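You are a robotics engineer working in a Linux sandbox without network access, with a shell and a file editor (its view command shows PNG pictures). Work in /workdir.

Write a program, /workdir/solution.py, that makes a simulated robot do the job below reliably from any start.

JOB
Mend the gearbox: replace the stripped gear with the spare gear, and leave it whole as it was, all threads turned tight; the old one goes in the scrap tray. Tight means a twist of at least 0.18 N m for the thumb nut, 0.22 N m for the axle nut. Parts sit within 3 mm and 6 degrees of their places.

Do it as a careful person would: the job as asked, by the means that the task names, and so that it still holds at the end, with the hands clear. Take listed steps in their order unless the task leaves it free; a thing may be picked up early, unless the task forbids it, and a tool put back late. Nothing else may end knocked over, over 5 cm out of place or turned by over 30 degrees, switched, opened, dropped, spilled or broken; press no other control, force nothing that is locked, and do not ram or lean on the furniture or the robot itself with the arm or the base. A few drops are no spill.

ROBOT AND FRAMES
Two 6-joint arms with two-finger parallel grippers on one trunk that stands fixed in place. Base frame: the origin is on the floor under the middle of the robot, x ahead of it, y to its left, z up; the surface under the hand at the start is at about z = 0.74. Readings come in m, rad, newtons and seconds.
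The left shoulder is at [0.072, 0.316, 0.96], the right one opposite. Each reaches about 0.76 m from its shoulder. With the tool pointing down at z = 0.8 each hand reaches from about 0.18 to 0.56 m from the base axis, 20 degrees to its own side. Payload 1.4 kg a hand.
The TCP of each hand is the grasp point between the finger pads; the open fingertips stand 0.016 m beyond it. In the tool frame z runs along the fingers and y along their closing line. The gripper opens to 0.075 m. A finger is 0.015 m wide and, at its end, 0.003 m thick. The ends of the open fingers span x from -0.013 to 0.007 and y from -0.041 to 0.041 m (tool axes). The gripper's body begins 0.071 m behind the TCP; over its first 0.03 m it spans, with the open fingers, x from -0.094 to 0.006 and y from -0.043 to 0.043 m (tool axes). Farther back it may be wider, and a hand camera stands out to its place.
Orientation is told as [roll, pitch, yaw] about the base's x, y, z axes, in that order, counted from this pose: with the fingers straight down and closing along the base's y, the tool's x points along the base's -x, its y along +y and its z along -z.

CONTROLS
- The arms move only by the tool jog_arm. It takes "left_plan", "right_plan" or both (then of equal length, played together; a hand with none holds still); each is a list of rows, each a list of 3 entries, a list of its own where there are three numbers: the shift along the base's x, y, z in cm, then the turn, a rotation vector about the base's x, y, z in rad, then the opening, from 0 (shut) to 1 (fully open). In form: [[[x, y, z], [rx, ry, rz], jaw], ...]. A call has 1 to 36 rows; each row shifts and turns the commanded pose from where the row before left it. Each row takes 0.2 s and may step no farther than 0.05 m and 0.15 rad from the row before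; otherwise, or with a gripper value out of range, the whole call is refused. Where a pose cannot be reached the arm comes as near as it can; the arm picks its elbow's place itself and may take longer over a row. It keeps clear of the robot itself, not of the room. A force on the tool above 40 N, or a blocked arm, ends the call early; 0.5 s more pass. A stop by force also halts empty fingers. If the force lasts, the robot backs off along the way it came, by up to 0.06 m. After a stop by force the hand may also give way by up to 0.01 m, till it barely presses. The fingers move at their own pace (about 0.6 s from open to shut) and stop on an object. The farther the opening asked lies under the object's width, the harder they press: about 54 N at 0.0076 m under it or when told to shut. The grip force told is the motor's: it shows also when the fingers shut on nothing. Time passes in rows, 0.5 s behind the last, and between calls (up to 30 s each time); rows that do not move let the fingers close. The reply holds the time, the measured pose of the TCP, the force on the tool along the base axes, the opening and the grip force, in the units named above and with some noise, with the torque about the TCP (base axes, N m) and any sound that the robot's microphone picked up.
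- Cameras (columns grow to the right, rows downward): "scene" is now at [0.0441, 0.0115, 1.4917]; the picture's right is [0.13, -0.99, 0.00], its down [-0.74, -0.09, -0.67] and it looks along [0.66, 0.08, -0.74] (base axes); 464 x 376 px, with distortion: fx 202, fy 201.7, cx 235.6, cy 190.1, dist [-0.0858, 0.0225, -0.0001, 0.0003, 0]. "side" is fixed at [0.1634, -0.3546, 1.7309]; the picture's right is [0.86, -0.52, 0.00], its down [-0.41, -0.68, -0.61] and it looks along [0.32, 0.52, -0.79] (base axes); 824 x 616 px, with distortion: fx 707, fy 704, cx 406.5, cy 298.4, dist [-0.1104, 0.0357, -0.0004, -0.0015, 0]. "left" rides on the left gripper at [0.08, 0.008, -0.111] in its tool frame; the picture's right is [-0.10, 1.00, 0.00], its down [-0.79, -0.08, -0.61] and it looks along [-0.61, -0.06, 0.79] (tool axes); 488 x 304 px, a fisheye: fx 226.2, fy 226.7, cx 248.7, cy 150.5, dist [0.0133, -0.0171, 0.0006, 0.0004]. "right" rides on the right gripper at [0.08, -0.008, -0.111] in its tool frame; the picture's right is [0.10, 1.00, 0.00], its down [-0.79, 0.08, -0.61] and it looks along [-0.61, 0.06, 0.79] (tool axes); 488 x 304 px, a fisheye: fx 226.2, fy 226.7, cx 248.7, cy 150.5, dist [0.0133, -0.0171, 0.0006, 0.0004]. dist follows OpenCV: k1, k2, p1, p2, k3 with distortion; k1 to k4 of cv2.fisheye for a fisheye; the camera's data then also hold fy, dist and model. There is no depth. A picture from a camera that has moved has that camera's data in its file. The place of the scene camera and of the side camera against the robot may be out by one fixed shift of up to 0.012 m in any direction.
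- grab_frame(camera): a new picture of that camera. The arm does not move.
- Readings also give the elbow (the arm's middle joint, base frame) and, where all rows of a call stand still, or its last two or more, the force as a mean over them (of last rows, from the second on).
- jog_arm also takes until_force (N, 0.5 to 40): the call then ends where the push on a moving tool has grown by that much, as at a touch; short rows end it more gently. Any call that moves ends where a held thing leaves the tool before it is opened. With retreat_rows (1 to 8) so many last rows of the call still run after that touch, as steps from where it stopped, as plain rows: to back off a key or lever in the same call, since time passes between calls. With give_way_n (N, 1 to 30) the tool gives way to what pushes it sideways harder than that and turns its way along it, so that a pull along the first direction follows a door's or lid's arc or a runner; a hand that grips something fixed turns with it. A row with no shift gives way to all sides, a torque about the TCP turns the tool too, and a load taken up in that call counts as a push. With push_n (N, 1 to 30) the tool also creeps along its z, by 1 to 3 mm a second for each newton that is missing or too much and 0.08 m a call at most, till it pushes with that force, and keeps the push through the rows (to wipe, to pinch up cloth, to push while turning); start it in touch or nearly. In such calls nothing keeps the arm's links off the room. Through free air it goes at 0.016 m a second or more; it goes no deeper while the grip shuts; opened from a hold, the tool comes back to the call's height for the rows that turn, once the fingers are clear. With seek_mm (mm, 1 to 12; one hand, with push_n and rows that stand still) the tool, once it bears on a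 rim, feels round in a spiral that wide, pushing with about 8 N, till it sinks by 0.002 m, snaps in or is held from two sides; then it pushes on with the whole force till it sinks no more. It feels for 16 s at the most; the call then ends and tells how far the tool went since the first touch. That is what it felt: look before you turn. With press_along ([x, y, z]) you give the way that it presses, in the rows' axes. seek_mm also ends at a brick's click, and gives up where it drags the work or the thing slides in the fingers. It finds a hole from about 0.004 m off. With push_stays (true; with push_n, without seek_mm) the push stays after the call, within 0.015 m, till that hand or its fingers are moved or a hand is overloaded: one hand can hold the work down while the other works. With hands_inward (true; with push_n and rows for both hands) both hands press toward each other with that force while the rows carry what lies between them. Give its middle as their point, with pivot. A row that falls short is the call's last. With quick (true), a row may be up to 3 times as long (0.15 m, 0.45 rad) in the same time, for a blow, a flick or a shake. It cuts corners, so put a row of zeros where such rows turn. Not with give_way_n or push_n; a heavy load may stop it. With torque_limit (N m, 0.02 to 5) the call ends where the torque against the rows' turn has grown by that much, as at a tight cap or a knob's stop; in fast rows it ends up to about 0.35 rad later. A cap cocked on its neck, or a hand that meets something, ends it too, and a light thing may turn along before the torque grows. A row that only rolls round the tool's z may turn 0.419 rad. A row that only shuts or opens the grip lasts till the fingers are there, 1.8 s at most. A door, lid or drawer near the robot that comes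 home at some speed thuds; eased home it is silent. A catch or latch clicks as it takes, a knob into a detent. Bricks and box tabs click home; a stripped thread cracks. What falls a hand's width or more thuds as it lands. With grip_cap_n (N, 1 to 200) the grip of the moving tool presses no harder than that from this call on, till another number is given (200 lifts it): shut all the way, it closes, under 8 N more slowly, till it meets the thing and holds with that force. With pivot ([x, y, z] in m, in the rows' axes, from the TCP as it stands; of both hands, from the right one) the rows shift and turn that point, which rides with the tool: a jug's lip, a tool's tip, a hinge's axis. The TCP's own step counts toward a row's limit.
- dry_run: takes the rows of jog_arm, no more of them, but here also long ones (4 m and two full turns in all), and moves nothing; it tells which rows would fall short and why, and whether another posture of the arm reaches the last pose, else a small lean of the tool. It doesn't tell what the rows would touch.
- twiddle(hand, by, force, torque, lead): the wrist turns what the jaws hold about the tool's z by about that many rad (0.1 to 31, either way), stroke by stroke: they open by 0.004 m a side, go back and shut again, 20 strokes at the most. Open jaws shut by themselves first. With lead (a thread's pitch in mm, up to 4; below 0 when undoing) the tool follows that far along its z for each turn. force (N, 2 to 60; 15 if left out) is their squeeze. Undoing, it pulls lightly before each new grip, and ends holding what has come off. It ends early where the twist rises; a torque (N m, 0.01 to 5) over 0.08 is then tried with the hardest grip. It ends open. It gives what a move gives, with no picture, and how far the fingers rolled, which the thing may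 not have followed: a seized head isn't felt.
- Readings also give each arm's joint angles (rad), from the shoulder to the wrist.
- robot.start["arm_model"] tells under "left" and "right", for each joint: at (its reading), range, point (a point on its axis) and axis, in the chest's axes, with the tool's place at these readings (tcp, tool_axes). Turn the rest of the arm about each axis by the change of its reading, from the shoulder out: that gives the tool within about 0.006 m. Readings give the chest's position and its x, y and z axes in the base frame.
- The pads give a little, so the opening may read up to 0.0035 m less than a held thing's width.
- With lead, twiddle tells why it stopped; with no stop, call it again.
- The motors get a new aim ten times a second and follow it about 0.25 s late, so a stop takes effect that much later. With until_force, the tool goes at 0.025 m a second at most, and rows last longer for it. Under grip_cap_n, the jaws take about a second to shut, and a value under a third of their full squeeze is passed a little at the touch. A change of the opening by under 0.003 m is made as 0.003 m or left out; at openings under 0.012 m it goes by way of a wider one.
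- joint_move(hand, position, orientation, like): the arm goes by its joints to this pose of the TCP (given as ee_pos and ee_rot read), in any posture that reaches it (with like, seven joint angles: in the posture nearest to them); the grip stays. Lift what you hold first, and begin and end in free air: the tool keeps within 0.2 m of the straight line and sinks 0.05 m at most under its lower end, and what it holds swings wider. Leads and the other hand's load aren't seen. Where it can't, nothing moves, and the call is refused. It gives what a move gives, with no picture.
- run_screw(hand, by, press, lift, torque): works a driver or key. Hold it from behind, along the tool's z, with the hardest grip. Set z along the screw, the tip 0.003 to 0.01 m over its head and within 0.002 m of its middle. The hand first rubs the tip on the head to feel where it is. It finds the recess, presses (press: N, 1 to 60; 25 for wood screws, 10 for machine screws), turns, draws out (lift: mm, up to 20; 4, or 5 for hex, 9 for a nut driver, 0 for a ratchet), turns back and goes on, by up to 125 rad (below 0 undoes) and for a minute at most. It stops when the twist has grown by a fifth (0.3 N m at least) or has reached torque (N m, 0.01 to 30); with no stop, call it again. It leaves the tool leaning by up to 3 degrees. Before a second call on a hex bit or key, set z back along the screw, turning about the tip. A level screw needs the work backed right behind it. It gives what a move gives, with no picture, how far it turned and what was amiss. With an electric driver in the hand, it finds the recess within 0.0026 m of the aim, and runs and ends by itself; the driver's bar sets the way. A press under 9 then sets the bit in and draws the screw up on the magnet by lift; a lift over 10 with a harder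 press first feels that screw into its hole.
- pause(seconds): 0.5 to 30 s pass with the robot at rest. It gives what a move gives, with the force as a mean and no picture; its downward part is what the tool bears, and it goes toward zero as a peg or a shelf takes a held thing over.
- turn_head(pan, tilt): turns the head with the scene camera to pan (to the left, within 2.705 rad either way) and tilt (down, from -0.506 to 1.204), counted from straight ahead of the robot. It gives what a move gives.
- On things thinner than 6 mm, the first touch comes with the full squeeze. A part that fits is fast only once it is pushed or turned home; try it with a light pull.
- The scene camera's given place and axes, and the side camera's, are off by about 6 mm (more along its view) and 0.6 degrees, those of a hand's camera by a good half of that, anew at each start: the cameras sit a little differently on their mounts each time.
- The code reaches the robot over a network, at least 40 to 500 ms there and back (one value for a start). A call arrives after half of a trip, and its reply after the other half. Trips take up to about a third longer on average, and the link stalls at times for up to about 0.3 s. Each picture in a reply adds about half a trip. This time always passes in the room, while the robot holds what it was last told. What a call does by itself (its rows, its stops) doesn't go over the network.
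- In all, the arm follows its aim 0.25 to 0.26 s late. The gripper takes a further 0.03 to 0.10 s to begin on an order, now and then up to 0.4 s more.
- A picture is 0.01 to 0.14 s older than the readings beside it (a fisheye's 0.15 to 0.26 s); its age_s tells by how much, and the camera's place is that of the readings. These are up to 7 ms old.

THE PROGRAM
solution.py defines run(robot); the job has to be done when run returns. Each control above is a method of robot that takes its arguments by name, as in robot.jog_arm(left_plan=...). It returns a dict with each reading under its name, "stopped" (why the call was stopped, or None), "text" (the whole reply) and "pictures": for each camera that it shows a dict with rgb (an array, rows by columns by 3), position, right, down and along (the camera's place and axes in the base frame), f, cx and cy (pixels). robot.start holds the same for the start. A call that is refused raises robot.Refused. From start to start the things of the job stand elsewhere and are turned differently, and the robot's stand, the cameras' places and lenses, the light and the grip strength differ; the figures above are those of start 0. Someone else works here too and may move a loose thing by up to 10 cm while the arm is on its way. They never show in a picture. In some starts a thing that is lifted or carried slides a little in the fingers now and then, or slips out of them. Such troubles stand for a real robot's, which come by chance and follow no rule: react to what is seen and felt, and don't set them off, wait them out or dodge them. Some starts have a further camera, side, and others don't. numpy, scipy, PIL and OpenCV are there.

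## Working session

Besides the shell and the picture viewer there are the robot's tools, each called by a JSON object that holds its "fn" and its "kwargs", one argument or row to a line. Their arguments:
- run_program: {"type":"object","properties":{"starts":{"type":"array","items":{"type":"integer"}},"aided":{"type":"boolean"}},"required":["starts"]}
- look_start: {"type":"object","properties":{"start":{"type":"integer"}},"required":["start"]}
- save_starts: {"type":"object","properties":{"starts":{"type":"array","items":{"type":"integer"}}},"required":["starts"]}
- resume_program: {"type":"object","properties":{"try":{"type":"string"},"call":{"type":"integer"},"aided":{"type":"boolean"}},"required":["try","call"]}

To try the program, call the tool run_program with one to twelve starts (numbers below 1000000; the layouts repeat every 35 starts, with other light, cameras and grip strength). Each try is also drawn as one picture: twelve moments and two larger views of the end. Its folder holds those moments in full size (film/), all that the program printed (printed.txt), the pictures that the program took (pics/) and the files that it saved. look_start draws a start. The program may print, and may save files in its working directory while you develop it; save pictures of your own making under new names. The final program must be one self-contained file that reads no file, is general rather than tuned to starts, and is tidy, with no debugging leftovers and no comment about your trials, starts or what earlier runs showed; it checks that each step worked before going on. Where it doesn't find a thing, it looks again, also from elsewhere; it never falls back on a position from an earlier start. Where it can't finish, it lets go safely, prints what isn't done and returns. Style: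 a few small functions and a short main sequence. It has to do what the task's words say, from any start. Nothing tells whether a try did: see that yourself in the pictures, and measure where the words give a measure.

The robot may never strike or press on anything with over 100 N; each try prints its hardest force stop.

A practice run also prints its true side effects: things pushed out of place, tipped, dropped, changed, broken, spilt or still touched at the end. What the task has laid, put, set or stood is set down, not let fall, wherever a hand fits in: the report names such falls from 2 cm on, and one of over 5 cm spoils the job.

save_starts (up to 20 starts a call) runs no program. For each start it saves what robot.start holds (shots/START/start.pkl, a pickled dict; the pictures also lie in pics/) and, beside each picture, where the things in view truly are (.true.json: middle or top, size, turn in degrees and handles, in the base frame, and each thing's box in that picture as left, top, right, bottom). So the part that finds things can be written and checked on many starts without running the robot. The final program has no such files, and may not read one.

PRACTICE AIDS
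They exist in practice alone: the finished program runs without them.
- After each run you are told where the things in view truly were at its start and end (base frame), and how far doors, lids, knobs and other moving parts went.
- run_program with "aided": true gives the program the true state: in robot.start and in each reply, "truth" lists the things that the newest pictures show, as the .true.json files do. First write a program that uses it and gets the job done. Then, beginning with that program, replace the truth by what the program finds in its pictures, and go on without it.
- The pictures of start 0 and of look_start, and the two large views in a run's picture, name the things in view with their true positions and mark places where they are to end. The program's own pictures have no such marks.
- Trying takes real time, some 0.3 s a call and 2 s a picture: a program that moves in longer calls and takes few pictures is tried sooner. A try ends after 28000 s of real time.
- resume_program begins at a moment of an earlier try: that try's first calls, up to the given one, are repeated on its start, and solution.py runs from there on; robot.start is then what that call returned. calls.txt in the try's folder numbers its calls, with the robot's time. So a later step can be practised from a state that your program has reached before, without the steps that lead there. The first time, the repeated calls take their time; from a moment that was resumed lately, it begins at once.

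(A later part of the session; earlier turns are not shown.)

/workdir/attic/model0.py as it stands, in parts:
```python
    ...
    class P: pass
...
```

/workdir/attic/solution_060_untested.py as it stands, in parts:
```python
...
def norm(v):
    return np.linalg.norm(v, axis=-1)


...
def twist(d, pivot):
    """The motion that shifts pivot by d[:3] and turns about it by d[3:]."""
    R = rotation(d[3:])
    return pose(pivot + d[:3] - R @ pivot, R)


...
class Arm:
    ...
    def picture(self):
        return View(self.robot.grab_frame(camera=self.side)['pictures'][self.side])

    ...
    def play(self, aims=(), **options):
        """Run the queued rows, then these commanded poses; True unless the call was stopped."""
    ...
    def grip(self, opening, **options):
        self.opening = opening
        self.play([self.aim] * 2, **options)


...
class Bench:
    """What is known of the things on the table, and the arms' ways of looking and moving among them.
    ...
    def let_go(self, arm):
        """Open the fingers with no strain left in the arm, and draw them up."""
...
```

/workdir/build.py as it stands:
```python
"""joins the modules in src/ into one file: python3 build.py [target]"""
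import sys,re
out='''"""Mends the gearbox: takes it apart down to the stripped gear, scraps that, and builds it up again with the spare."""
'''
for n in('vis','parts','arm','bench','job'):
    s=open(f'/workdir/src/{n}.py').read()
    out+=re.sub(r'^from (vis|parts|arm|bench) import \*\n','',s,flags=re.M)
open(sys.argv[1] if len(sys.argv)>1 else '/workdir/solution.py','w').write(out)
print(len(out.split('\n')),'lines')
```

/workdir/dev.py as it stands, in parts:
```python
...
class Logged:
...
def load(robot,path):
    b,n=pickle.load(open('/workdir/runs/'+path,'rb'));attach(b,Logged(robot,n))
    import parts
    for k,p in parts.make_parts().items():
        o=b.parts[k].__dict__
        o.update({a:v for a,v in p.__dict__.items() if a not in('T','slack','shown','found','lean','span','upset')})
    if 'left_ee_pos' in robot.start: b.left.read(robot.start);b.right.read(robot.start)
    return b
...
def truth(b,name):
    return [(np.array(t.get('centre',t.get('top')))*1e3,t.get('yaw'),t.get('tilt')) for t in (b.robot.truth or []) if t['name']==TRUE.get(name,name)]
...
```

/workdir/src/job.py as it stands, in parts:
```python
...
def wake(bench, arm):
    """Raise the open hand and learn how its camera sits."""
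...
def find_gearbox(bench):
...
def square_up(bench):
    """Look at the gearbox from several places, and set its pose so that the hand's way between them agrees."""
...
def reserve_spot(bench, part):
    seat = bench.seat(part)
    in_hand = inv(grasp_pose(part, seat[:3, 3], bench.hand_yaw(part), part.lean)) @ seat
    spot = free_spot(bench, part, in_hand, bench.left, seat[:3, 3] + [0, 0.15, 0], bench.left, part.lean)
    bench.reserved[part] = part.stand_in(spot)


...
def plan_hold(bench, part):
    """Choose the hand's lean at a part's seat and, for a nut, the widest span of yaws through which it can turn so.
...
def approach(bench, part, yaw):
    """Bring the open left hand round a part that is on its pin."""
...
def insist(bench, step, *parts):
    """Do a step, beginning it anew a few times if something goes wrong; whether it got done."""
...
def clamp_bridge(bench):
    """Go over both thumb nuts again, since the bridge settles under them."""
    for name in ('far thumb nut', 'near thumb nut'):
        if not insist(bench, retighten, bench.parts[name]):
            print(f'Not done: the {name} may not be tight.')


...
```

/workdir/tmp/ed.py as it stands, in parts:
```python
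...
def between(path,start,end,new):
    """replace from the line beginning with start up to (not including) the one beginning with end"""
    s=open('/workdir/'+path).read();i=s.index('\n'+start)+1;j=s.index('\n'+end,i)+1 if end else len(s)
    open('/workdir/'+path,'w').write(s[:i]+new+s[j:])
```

{"fn": "run_program", "kwargs": {
  "starts": [226,228,229,230,231,232,233,234,235,236,237,238],
  "aided": true
}}

```text
start 226: the program ran to its end; ended at 3252 s after 1336 calls; force stops 0; side effects: none; picture: runs/060_start226/film.png
truly, at the start (base frame, m): spare gear middle [0.516, -0.016, 0.754], turned 25.0 degrees; output gear middle [0.507, 0.3, 0.827], turned -90.0 degrees; drive wheel middle [0.507, 0.3, 0.854], turned -90.0 degrees; bearing bridge middle [0.507, 0.267, 0.809], turned -90.0 degrees; spacer middle [0.507, 0.3, 0.877], turned -90.0 degrees; thumb nut middle [0.507, 0.187, 0.821], turned -90.0 degrees; axle nut middle [0.507, 0.3, 0.891], turned -90.0 degrees; stripped gear middle [0.507, 0.257, 0.786], turned -90.0 degrees; scrap tray top [0.539, -0.163, 0.744], turned -122.0 degrees; scrap tray middle [0.539, -0.163, 0.754], turned -122.0 degrees
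truly, at the end (base frame, m): spare gear middle [0.507, 0.257, 0.786], turned 17.0 degrees; output gear middle [0.507, 0.3, 0.827], turned -90.0 degrees; drive wheel middle [0.483, 0.483, 0.758], turned -6.0 degrees; bearing bridge middle [0.506, 0.267, 0.809], turned -90.0 degrees; spacer middle [0.398, 0.246, 0.744], turned 71.0 degrees; thumb nut middle [0.507, 0.348, 0.821], turned -109.0 degrees; thumb nut middle [0.507, 0.187, 0.821], turned 39.0 degrees; axle nut middle [0.375, 0.305, 0.749], turned 166.0 degrees; stripped gear middle [0.54, -0.161, 0.758], turned -124.0 degrees; scrap tray top [0.539, -0.163, 0.744], turned -122.0 degrees; scrap tray middle [0.539, -0.163, 0.754], turned -122.0 degrees; leaflet middle [0.867, 0.086, 0.873], turned -99.0 degrees
TWISTS (read/turned): A far 0.38/2 | B near 0.53/2 | C far 0.47/2 | D near 0.59/2 | E axle 0.70/1 | F far 0.49/2

start 228: the program ran to its end; ended at 2920 s after 1260 calls; force stops 0; side effects: none; picture: runs/060_start228/film.png
truly, at the start (base frame, m): spare gear middle [0.595, 0.124, 0.754], turned 154.0 degrees; output gear middle [0.507, 0.35, 0.827], turned -90.0 degrees; drive wheel middle [0.507, 0.35, 0.854], turned -90.0 degrees; bearing bridge middle [0.507, 0.317, 0.809], turned -90.0 degrees; spacer middle [0.507, 0.35, 0.877], turned -90.0 degrees; thumb nut middle [0.507, 0.237, 0.821], turned -90.0 degrees; axle nut middle [0.507, 0.35, 0.891], turned -90.0 degrees; stripped gear middle [0.507, 0.307, 0.786], turned -90.0 degrees; scrap tray top [0.689, -0.165, 0.744], turned -105.0 degrees; scrap tray middle [0.689, -0.165, 0.754], turned -105.0 degrees
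truly, at the end (base frame, m): spare gear middle [0.507, 0.307, 0.786], turned 126.0 degrees; output gear middle [0.507, 0.35, 0.827], turned -92.0 degrees; drive wheel middle [0.461, 0.519, 0.758], turned 0.0 degrees; bearing bridge middle [0.507, 0.318, 0.809], turned -90.0 degrees; spacer middle [0.377, 0.359, 0.744], turned -82.0 degrees; thumb nut middle [0.507, 0.398, 0.821], turned -44.0 degrees; thumb nut middle [0.507, 0.237, 0.821], turned -76.0 degrees; axle nut middle [0.396, 0.293, 0.749], turned 40.0 degrees; stripped gear middle [0.69, -0.165, 0.758], turned -30.0 degrees; scrap tray top [0.689, -0.165, 0.744], turned -105.0 degrees; leaflet middle [0.849, 0.175, 0.873], turned -82.0 degrees
TWISTS (read/turned): A far 0.31/2 | B near 0.56/1 | C far 0.51/2 | D near 0.60/1 | E axle 0.64/0 | F far 0.56/2

start 229: the program ran to its end; ended at 3271 s after 1406 calls; force stops 0; side effects: none; picture: runs/060_start229/film.png
truly, at the start (base frame, m): spare gear middle [0.539, 0.047, 0.754], turned -142.0 degrees; output gear middle [0.457, 0.3, 0.827], turned -90.0 degrees; drive wheel middle [0.457, 0.3, 0.854], turned -90.0 degrees; bearing bridge middle [0.457, 0.267, 0.809], turned -90.0 degrees; spacer middle [0.457, 0.3, 0.877], turned -90.0 degrees; thumb nut middle [0.457, 0.348, 0.821], turned -90.0 degrees; thumb nut middle [0.457, 0.187, 0.821], turned -90.0 degrees; axle nut middle [0.457, 0.3, 0.891], turned -90.0 degrees; stripped gear middle [0.457, 0.257, 0.786], turned -90.0 degrees; scrap tray top [0.491, -0.196, 0.744], turned -66.0 degrees; scrap tray middle [0.491, -0.196, 0.754], turned -66.0 degrees; leaflet middle [0.788, 0.234, 0.873], turned -90.0 degrees
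truly, at the end (base frame, m): spare gear middle [0.457, 0.257, 0.786], turned 161.0 degrees; output gear middle [0.457, 0.3, 0.827], turned -90.0 degrees; drive wheel middle [0.461, 0.48, 0.758], turned 24.0 degrees; bearing bridge middle [0.456, 0.267, 0.809], turned -90.0 degrees; spacer middle [0.336, 0.339, 0.744], turned -146.0 degrees; thumb nut middle [0.457, 0.348, 0.821], turned -141.0 degrees; thumb nut middle [0.457, 0.187, 0.821], turned 61.0 degrees; axle nut middle [0.337, 0.243, 0.749], turned -82.0 degrees; stripped gear middle [0.495, -0.193, 0.758], turned 6.0 degrees; scrap tray top [0.491, -0.196, 0.744], turned -66.0 degrees; scrap tray middle [0.491, -0.196, 0.754], turned -66.0 degrees; leaflet middle [0.788, 0.234, 0.873], turned -90.0 degrees
Trouble: the far thumb nut left the fingers.
Trouble: the output gear left the fingers.
TWISTS (read/turned): A far 0.31/2 | B near 0.57/2 | C far 0.41/2 | D near 0.60/2 | E axle 0.68/1 | F far 0.51/2

start 230: the program ran to its end; ended at 3069 s after 1404 calls; force stops 0; side effects: none; picture: runs/060_start230/film.png
truly, at the start (base frame, m): spare gear middle [0.4, 0.271, 0.754], turned -35.0 degrees; output gear middle [0.507, 0.3, 0.827], turned -90.0 degrees; drive wheel middle [0.507, 0.3, 0.854], turned -90.0 degrees; bearing bridge middle [0.507, 0.267, 0.809], turned -90.0 degrees; spacer middle [0.507, 0.3, 0.877], turned -90.0 degrees; thumb nut middle [0.507, 0.187, 0.821], turned -90.0 degrees; axle nut middle [0.507, 0.3, 0.891], turned -90.0 degrees; stripped gear middle [0.507, 0.257, 0.786], turned -90.0 degrees; scrap tray top [0.652, -0.146, 0.744], turned -122.0 degrees; scrap tray middle [0.652, -0.146, 0.754], turned -122.0 degrees; leaflet middle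 [0.827, 0.182, 0.873], turned -83.0 degrees
truly, at the end (base frame, m): spare gear middle [0.507, 0.257, 0.786], turned -91.0 degrees; output gear middle [0.507, 0.3, 0.827], turned -90.0 degrees; drive wheel middle [0.482, 0.48, 0.758], turned 23.0 degrees; bearing bridge middle [0.508, 0.268, 0.809], turned -90.0 degrees; spacer middle [0.399, 0.24, 0.744], turned 112.0 degrees; thumb nut middle [0.507, 0.348, 0.821], turned -35.0 degrees; thumb nut middle [0.507, 0.187, 0.821], turned 48.0 degrees; axle nut middle [0.378, 0.3, 0.749], turned 147.0 degrees; stripped gear middle [0.664, -0.145, 0.758], turned -16.0 degrees; scrap tray top [0.652, -0.146, 0.744], turned -122.0 degrees; leaflet middle [0.827, 0.182, 0.873], turned -83.0 degrees; scrap tray middle [0.652, -0.146, 0.754], turned -122.0 degrees
TWISTS (read/turned): A far 0.30/3 | B near 0.39/2 | C far 0.57/2 | D near 0.46/2 | E axle 0.60/1 | F far 0.59/1

start 231: the program ran to its end; ended at 3738 s after 1456 calls; force stops 0; side effects: none; picture: runs/060_start231/film.png
truly, at the start (base frame, m): spare gear middle [0.631, 0.232, 0.754], turned 122.0 degrees; output gear middle [0.457, 0.35, 0.827], turned -90.0 degrees; drive wheel middle [0.457, 0.35, 0.854], turned -90.0 degrees; bearing bridge middle [0.457, 0.317, 0.809], turned -90.0 degrees; spacer middle [0.457, 0.35, 0.877], turned -90.0 degrees; thumb nut middle [0.457, 0.237, 0.821], turned -90.0 degrees; axle nut middle [0.457, 0.35, 0.891], turned -90.0 degrees; stripped gear middle [0.457, 0.307, 0.786], turned -90.0 degrees; scrap tray top [0.607, 0.019, 0.744], turned -154.0 degrees; scrap tray middle [0.607, 0.019, 0.754], turned -154.0 degrees
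truly, at the end (base frame, m): spare gear middle [0.457, 0.307, 0.786], turned 161.0 degrees; output gear middle [0.457, 0.35, 0.827], turned -150.0 degrees; drive wheel middle [0.463, 0.1, 0.758], turned -27.0 degrees; bearing bridge middle [0.457, 0.317, 0.809], turned -90.0 degrees; spacer middle [0.36, 0.418, 0.744], turned -160.0 degrees; thumb nut middle [0.457, 0.398, 0.821], turned -86.0 degrees; thumb nut middle [0.457, 0.237, 0.821], turned -71.0 degrees; axle nut middle [0.34, 0.303, 0.749], turned -81.0 degrees; stripped gear middle [0.611, 0.019, 0.758], turned -11.0 degrees; scrap tray top [0.607, 0.019, 0.744], turned -154.0 degrees; scrap tray middle [0.607, 0.019, 0.754], turned -154.0 degrees; leaflet middle [0.838, 0.153, 0.873], turned -89.0 degrees
Trouble: the spacer left the fingers.
Trouble: the output gear left the fingers.
Trouble: the spacer left the fingers.
TWISTS (read/turned): A far 0.35/2 | B near 0.51/2 | C far 0.50/2 | D near 0.58/0 | E axle 0.57/0 | F far 0.43/2

start 232: the program ran to its end; ended at 3011 s after 1337 calls; force stops 0; side effects: none; picture: runs/060_start232/film.png
truly, at the start (base frame, m): spare gear middle [0.628, 0.185, 0.754], turned 32.0 degrees; output gear middle [0.507, 0.3, 0.827], turned -90.0 degrees; drive wheel middle [0.507, 0.3, 0.854], turned -90.0 degrees; bearing bridge middle [0.507, 0.267, 0.809], turned -90.0 degrees; spacer middle [0.507, 0.3, 0.877], turned -90.0 degrees; thumb nut middle [0.507, 0.187, 0.821], turned -90.0 degrees; axle nut middle [0.507, 0.3, 0.891], turned -90.0 degrees; stripped gear middle [0.507, 0.257, 0.786], turned -90.0 degrees; scrap tray top [0.615, -0.064, 0.744], turned -5.0 degrees; scrap tray middle [0.615, -0.064, 0.754], turned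 -5.0 degrees
truly, at the end (base frame, m): spare gear middle [0.507, 0.257, 0.786], turned -55.0 degrees; output gear middle [0.507, 0.3, 0.827], turned -90.0 degrees; drive wheel middle [0.483, 0.479, 0.758], turned 22.0 degrees; bearing bridge middle [0.507, 0.267, 0.809], turned -90.0 degrees; spacer middle [0.4, 0.359, 0.744], turned -128.0 degrees; thumb nut middle [0.507, 0.348, 0.821], turned -46.0 degrees; thumb nut middle [0.507, 0.187, 0.821], turned -164.0 degrees; axle nut middle [0.381, 0.301, 0.749], turned 35.0 degrees; stripped gear middle [0.616, -0.065, 0.758], turned -12.0 degrees; scrap tray top [0.615, -0.064, 0.744], turned -5.0 degrees; scrap tray middle [0.615, -0.064, 0.754], turned -5.0 degrees
Trouble: the wheel left the fingers.
Trouble: the near thumb nut left the fingers.
TWISTS (read/turned): A far 0.27/2 | B near 0.58/1 | C far 0.58/2 | D near 0.67/1 | E axle 0.68/1 | F far 0.54/2

start 233: the program ran to its end; ended at 3425 s after 1381 calls; force stops 0; side effects: none; picture: runs/060_start233/film.png
truly, at the start (base frame, m): spare gear middle [0.619, 0.079, 0.754], turned 50.0 degrees; output gear middle [0.507, 0.25, 0.827], turned -90.0 degrees; drive wheel middle [0.507, 0.25, 0.854], turned -90.0 degrees; bearing bridge middle [0.507, 0.217, 0.809], turned -90.0 degrees; spacer middle [0.507, 0.25, 0.877], turned -90.0 degrees; thumb nut middle [0.507, 0.298, 0.821], turned -90.0 degrees; thumb nut middle [0.507, 0.137, 0.821], turned -90.0 degrees; axle nut middle [0.507, 0.25, 0.891], turned -90.0 degrees; stripped gear middle [0.507, 0.207, 0.786], turned -90.0 degrees; scrap tray top [0.605, -0.082, 0.744], turned 47.0 degrees; scrap tray middle [0.605, -0.082, 0.754], turned 47.0 degrees
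truly, at the end (base frame, m): spare gear middle [0.507, 0.207, 0.786], turned 90.0 degrees; output gear middle [0.507, 0.25, 0.827], turned -90.0 degrees; drive wheel middle [0.483, 0.419, 0.758], turned 16.0 degrees; bearing bridge middle [0.508, 0.217, 0.809], turned -90.0 degrees; spacer middle [0.399, 0.319, 0.744], turned -151.0 degrees; thumb nut middle [0.507, 0.298, 0.821], turned 16.0 degrees; thumb nut middle [0.507, 0.137, 0.821], turned 7.0 degrees; axle nut middle [0.38, 0.26, 0.749], turned -121.0 degrees; stripped gear middle [0.608, -0.082, 0.758], turned -170.0 degrees; scrap tray top [0.604, -0.082, 0.744], turned 47.0 degrees; leaflet middle [0.868, 0.165, 0.873], turned -81.0 degrees; scrap tray middle [0.604, -0.082, 0.754], turned 47.0 degrees
Trouble: the wheel left the fingers.
TWISTS (read/turned): A far 0.30/3 | B near 0.45/2 | C far 0.53/2 | D near 0.52/2 | E axle 0.61/0 | F far 0.54/2

start 234: the program ran to its end; ended at 3090 s after 1261 calls; force stops 0; side effects: none; picture: runs/060_start234/film.png
truly, at the start (base frame, m): spare gear middle [0.582, 0.112, 0.754], turned -63.0 degrees; output gear middle [0.507, 0.25, 0.827], turned -90.0 degrees; drive wheel middle [0.507, 0.25, 0.854], turned -90.0 degrees; bearing bridge middle [0.507, 0.217, 0.809], turned -90.0 degrees; spacer middle [0.507, 0.25, 0.877], turned -90.0 degrees; thumb nut middle [0.507, 0.298, 0.821], turned -90.0 degrees; thumb nut middle [0.507, 0.137, 0.821], turned -90.0 degrees; axle nut middle [0.507, 0.25, 0.891], turned -90.0 degrees; stripped gear middle [0.507, 0.207, 0.786], turned -90.0 degrees; scrap tray top [0.52, -0.306, 0.744], turned -84.0 degrees; scrap tray middle [0.52, -0.306, 0.754], turned -84.0 degrees
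truly, at the end (base frame, m): spare gear middle [0.507, 0.207, 0.786], turned -163.0 degrees; output gear middle [0.507, 0.25, 0.827], turned -90.0 degrees; drive wheel middle [0.482, 0.42, 0.758], turned 16.0 degrees; bearing bridge middle [0.506, 0.217, 0.809], turned -90.0 degrees; spacer middle [0.398, 0.182, 0.744], turned 161.0 degrees; thumb nut middle [0.507, 0.298, 0.821], turned -48.0 degrees; thumb nut middle [0.507, 0.137, 0.821], turned 9.0 degrees; axle nut middle [0.382, 0.262, 0.749], turned -152.0 degrees; stripped gear middle [0.526, -0.301, 0.758], turned -10.0 degrees; scrap tray top [0.52, -0.306, 0.744], turned -84.0 degrees; scrap tray middle [0.52, -0.306, 0.754], turned -84.0 degrees; leaflet middle [0.792, 0.06, 0.873], turned -74.0 degrees
TWISTS (read/turned): A far 0.34/2 | B near 0.49/2 | C far 0.45/2 | D near 0.62/1 | E axle 0.71/0 | F far 0.49/2

start 235: the program ran to its end; ended at 2810 s after 1227 calls; force stops 0; side effects: none; picture: runs/060_start235/film.png
truly, at the start (base frame, m): spare gear middle [0.546, 0.277, 0.754], turned -91.0 degrees; output gear middle [0.457, 0.35, 0.827], turned -90.0 degrees; drive wheel middle [0.457, 0.35, 0.854], turned -90.0 degrees; bearing bridge middle [0.457, 0.317, 0.809], turned -90.0 degrees; spacer middle [0.457, 0.35, 0.877], turned -90.0 degrees; thumb nut middle [0.457, 0.398, 0.821], turned -90.0 degrees; thumb nut middle [0.457, 0.237, 0.821], turned -90.0 degrees; axle nut middle [0.457, 0.35, 0.891], turned -90.0 degrees; stripped gear middle [0.457, 0.307, 0.786], turned -90.0 degrees; scrap tray top [0.483, -0.12, 0.744], turned -109.0 degrees; scrap tray middle [0.483, -0.12, 0.754], turned -109.0 degrees
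truly, at the end (base frame, m): spare gear middle [0.457, 0.307, 0.786], turned -55.0 degrees; output gear middle [0.457, 0.35, 0.827], turned -90.0 degrees; drive wheel middle [0.465, 0.521, 0.758], turned 28.0 degrees; bearing bridge middle [0.457, 0.318, 0.809], turned -90.0 degrees; spacer middle [0.358, 0.284, 0.744], turned 88.0 degrees; thumb nut middle [0.457, 0.398, 0.821], turned -20.0 degrees; thumb nut middle [0.457, 0.237, 0.821], turned -71.0 degrees; axle nut middle [0.34, 0.402, 0.749], turned -158.0 degrees; stripped gear middle [0.474, -0.114, 0.758], turned -75.0 degrees; scrap tray top [0.483, -0.12, 0.744], turned -109.0 degrees; leaflet middle [0.762, 0.235, 0.873], turned -104.0 degrees; scrap tray middle [0.483, -0.12, 0.754], turned -109.0 degrees
Trouble: the far thumb nut left the fingers.
TWISTS (read/turned): A far 0.32/2 | B near 0.53/2 | C far 0.39/2 | D near 0.61/1 | E axle 0.60/0 | F far 0.42/2

start 236: the program ran to its end; ended at 3340 s after 1327 calls; force stops 0; side effects: none; picture: runs/060_start236/film.png
truly, at the start (base frame, m): spare gear middle [0.617, 0.124, 0.754], turned 61.0 degrees; output gear middle [0.507, 0.25, 0.827], turned -90.0 degrees; drive wheel middle [0.507, 0.25, 0.854], turned -90.0 degrees; bearing bridge middle [0.507, 0.217, 0.809], turned -90.0 degrees; spacer middle [0.507, 0.25, 0.877], turned -90.0 degrees; thumb nut middle [0.507, 0.298, 0.821], turned -90.0 degrees; thumb nut middle [0.507, 0.137, 0.821], turned -90.0 degrees; axle nut middle [0.507, 0.25, 0.891], turned -90.0 degrees; stripped gear middle [0.507, 0.207, 0.786], turned -90.0 degrees; scrap tray top [0.722, -0.186, 0.744], turned -76.0 degrees; scrap tray middle [0.722, -0.186, 0.754], turned -76.0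 degrees; leaflet middle [0.828, 0.192, 0.873], turned -99.0 degrees
truly, at the end (base frame, m): spare gear middle [0.507, 0.207, 0.786], turned 18.0 degrees; output gear middle [0.507, 0.25, 0.827], turned -149.0 degrees; drive wheel middle [0.483, 0.424, 0.758], turned 17.0 degrees; bearing bridge middle [0.507, 0.218, 0.809], turned -90.0 degrees; spacer middle [0.401, 0.205, 0.744], turned 78.0 degrees; thumb nut middle [0.507, 0.298, 0.821], turned 59.0 degrees; thumb nut middle [0.507, 0.137, 0.821], turned 5.0 degrees; axle nut middle [0.38, 0.269, 0.749], turned -19.0 degrees; stripped gear middle [0.711, -0.189, 0.758], turned -151.0 degrees; scrap tray top [0.722, -0.186, 0.744], turned -76.0 degrees; leaflet middle [0.828, 0.192, 0.873], turned -99.0 degrees
TWISTS (read/turned): A far 0.30/3 | B near 0.59/1 | C far 0.48/2 | D near 0.63/1 | E axle 0.59/1 | F far 0.52/2

start 237: the program ran to its end; ended at 3332 s after 1333 calls; force stops 0; side effects: none; picture: runs/060_start237/film.png
truly, at the start (base frame, m): spare gear middle [0.369, 0.21, 0.754], turned -133.0 degrees; output gear middle [0.507, 0.25, 0.827], turned -90.0 degrees; drive wheel middle [0.507, 0.25, 0.854], turned -90.0 degrees; bearing bridge middle [0.507, 0.217, 0.809], turned -90.0 degrees; spacer middle [0.507, 0.25, 0.877], turned -90.0 degrees; thumb nut middle [0.507, 0.298, 0.821], turned -90.0 degrees; thumb nut middle [0.507, 0.137, 0.821], turned -90.0 degrees; axle nut middle [0.507, 0.25, 0.891], turned -90.0 degrees; stripped gear middle [0.507, 0.207, 0.786], turned -90.0 degrees; scrap tray top [0.56, -0.273, 0.744], turned -85.0 degrees; scrap tray middle [0.56, -0.273, 0.754], turned -85.0 degrees; leaflet middle [0.803, 0.115, 0.873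], turned -77.0 degrees
truly, at the end (base frame, m): spare gear middle [0.507, 0.207, 0.786], turned -163.0 degrees; output gear middle [0.507, 0.25, 0.827], turned -90.0 degrees; drive wheel middle [0.483, 0.419, 0.758], turned 15.0 degrees; bearing bridge middle [0.507, 0.218, 0.809], turned -90.0 degrees; spacer middle [0.399, 0.32, 0.744], turned -120.0 degrees; thumb nut middle [0.507, 0.298, 0.821], turned -118.0 degrees; thumb nut middle [0.507, 0.137, 0.821], turned 47.0 degrees; axle nut middle [0.381, 0.26, 0.749], turned 68.0 degrees; stripped gear middle [0.565, -0.273, 0.758], turned -117.0 degrees; scrap tray top [0.56, -0.273, 0.744], turned -85.0 degrees; scrap tray middle [0.56, -0.273, 0.754], turned -85.0 degrees; leaflet middle [0.803, 0.115, 0.873], turned -77.0 degrees
TWISTS (read/turned): A far 0.31/2 | B near 0.62/2 | C far 0.55/2 | D near 0.46/2 | E axle 0.63/0 | F far 0.51/2

start 238: the program ran to its end; ended at 3160 s after 1509 calls; force stops 0; side effects: none; picture: runs/060_start238/film.png
truly, at the start (base frame, m): spare gear middle [0.632, 0.095, 0.754], turned 170.0 degrees; output gear middle [0.507, 0.25, 0.827], turned -90.0 degrees; drive wheel middle [0.507, 0.25, 0.854], turned -90.0 degrees; bearing bridge middle [0.507, 0.217, 0.809], turned -90.0 degrees; spacer middle [0.507, 0.25, 0.877], turned -90.0 degrees; thumb nut middle [0.507, 0.298, 0.821], turned -90.0 degrees; thumb nut middle [0.507, 0.137, 0.821], turned -90.0 degrees; axle nut middle [0.507, 0.25, 0.891], turned -90.0 degrees; stripped gear middle [0.507, 0.207, 0.786], turned -90.0 degrees; scrap tray top [0.645, -0.184, 0.744], turned -73.0 degrees; scrap tray middle [0.645, -0.184, 0.754], turned -73.0 degrees
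truly, at the end (base frame, m): spare gear middle [0.507, 0.207, 0.786], turned -162.0 degrees; output gear middle [0.507, 0.25, 0.827], turned -90.0 degrees; drive wheel middle [0.484, 0.421, 0.758], turned 15.0 degrees; bearing bridge middle [0.507, 0.217, 0.809], turned -90.0 degrees; spacer middle [0.401, 0.322, 0.744], turned -61.0 degrees; thumb nut middle [0.507, 0.298, 0.821], turned -49.0 degrees; thumb nut middle [0.507, 0.137, 0.821], turned 38.0 degrees; axle nut middle [0.38, 0.224, 0.749], turned 64.0 degrees; stripped gear middle [0.647, -0.182, 0.758], turned -175.0 degrees; scrap tray top [0.645, -0.184, 0.744], turned -73.0 degrees; scrap tray middle [0.645, -0.184, 0.754], turned -73.0 degrees
Trouble: the near thumb nut left the fingers.
Trouble: the axle nut left the fingers.
TWISTS (read/turned): A far 0.40/2 | B near 0.50/2 | C far 0.58/2 | D near 0.55/2 | E axle 0.62/0 | F far 0.47/2
```

```bash
cd /workdir && python3 build.py
```

```text
1945 lines
```

```bash
cd /workdir/tmp && python3 - <<'E'
from ed import *
between('src/job.py','def clamp_bridge','def mend','''def clamp_bridge(bench):
    """Go over the thumb nuts again in turn, so that both end tight."""
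    far, near = bench.parts['far thumb nut'], bench.parts['near thumb nut']
    if not all([insist(bench, retighten, nut) for nut in (far, near, far)]):
        print('Not done: the thumb nuts may not be tight.')


''')
E
cat > harness_end.py <<'E'
"""practice only: resumed at a try's end, measures the three nuts' twists (the reading at which each truly begins to turn on)"""
import sys;sys.path.insert(0,'/workdir')
from dev import *
import job,pickle
def tyaw(b,part):
    b.left.picture()
    return ([t[1] for t in truth(b,part.name) if np.linalg.norm(t[0][:2]/1e3-part.T[:2,3])<.02]+[np.nan])[0]
def probe(b,part):
    arm=b.left;last,first=part.span
    job.approach(b,part,first);y0=tyaw(b,part)
    arm.grip(0,grip_cap_n=200)
    start,out=arm.reading,[]
    for a in 0.025*np.arange(0,20):
        if a: arm.play([job.twist(np.r_[0,0,0,0,0,-a],part.T[:3,3])@start]*3)
        d=(y0-tyaw(b,part)+180)%360-180;out.append('%.0f:%.2f'%(d,arm.torque[2]))
        if d>=2 or arm.torque[2]>.55: break
    print('PROBE',part.name,'at',y0,'turned:read',' '.join(out))
    b.let_go(arm)
def run(robot):
    s0=pickle.load(open('/workdir/shots/0/start.pkl','rb'))
    r=Logged(robot);r.start={**s0,**robot.start}
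    b=job.Bench(r);P=b.parts
    job.wake(b,b.left);job.find_gearbox(b);job.square_up(b)
    for n in job.ORDER: job.plan_hold(b,P[n])
    for n in('near thumb nut','axle nut'): job.insist(b,probe,P[n])
    job.reserve_spot(b,P['wheel'])
    for n in('axle nut','spacer','wheel'): job.insist(b,job.put_aside,P[n])
    job.insist(b,probe,P['far thumb nut'])
E
cd .. && python3 build.py && python3 tmp/lint.py && mkdir -p attic/src_061 && cp src/*.py attic/src_061/ && cp solution.py attic/solution_061.py && rm attic/solution_060_untested.py
sed -n '/^def retighten/,/^# ---/p; /^def clamp_bridge/,$p' solution.py
```

```text
1945 lines
1945 lines
def retighten(bench, part):
    """Turn a nut that is already down tight once more."""
    arm, (last, first) = bench.left, part.span
    approach(bench, part, first)
    for _ in range(4):
        if tighten(arm, part, first - last):
            return bench.let_go(arm)
        swing_back(bench, part, first, np.zeros(3))
    raise Failed(f'the {part.name} does not stay tight')


# ---------------------------------------------------------------- the steps of the job
def clamp_bridge(bench):
    """Go over the thumb nuts again in turn, so that both end tight."""
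    far, near = bench.parts['far thumb nut'], bench.parts['near thumb nut']
    if not all([insist(bench, retighten, nut) for nut in (far, near, far)]):
        print('Not done: the thumb nuts may not be tight.')


def mend(bench):
    """Replace the gear; whether the old one is in the tray."""
    parts, old = [bench.parts[name] for name in ORDER], bench.parts['stripped gear']
    if not (insist(bench, survey) and take_apart(bench, parts[1:])):
        return False
    scrapped = insist(bench, scrap, old)
    if old not in bench.mounted and insist(bench, note_turn, bench.parts['pinion']) and build_up(bench, parts[:-3]):
        clamp_bridge(bench)
        if not build_up(bench, parts) and bench.parts['wheel'] in bench.mounted and take_apart(bench, parts[-3:]):
            build_up(bench, parts)
    return scrapped or insist(bench, scrap, old)


def finish(bench, scrapped):
    """Leave the hands empty and clear, and tell what is not done."""
    if not insist(bench, withdraw) and bench.held and insist(bench, give_up_hold):
        insist(bench, withdraw)
    for name in ORDER:
        if bench.parts[name] not in bench.mounted:
            print(f'Not done: the {name} is not in its place.')
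    if not scrapped:
        print('Not done: the stripped gear is not in the scrap tray.')


def run(robot):
    bench = Bench(robot)
    finish(bench, mend(bench))
```

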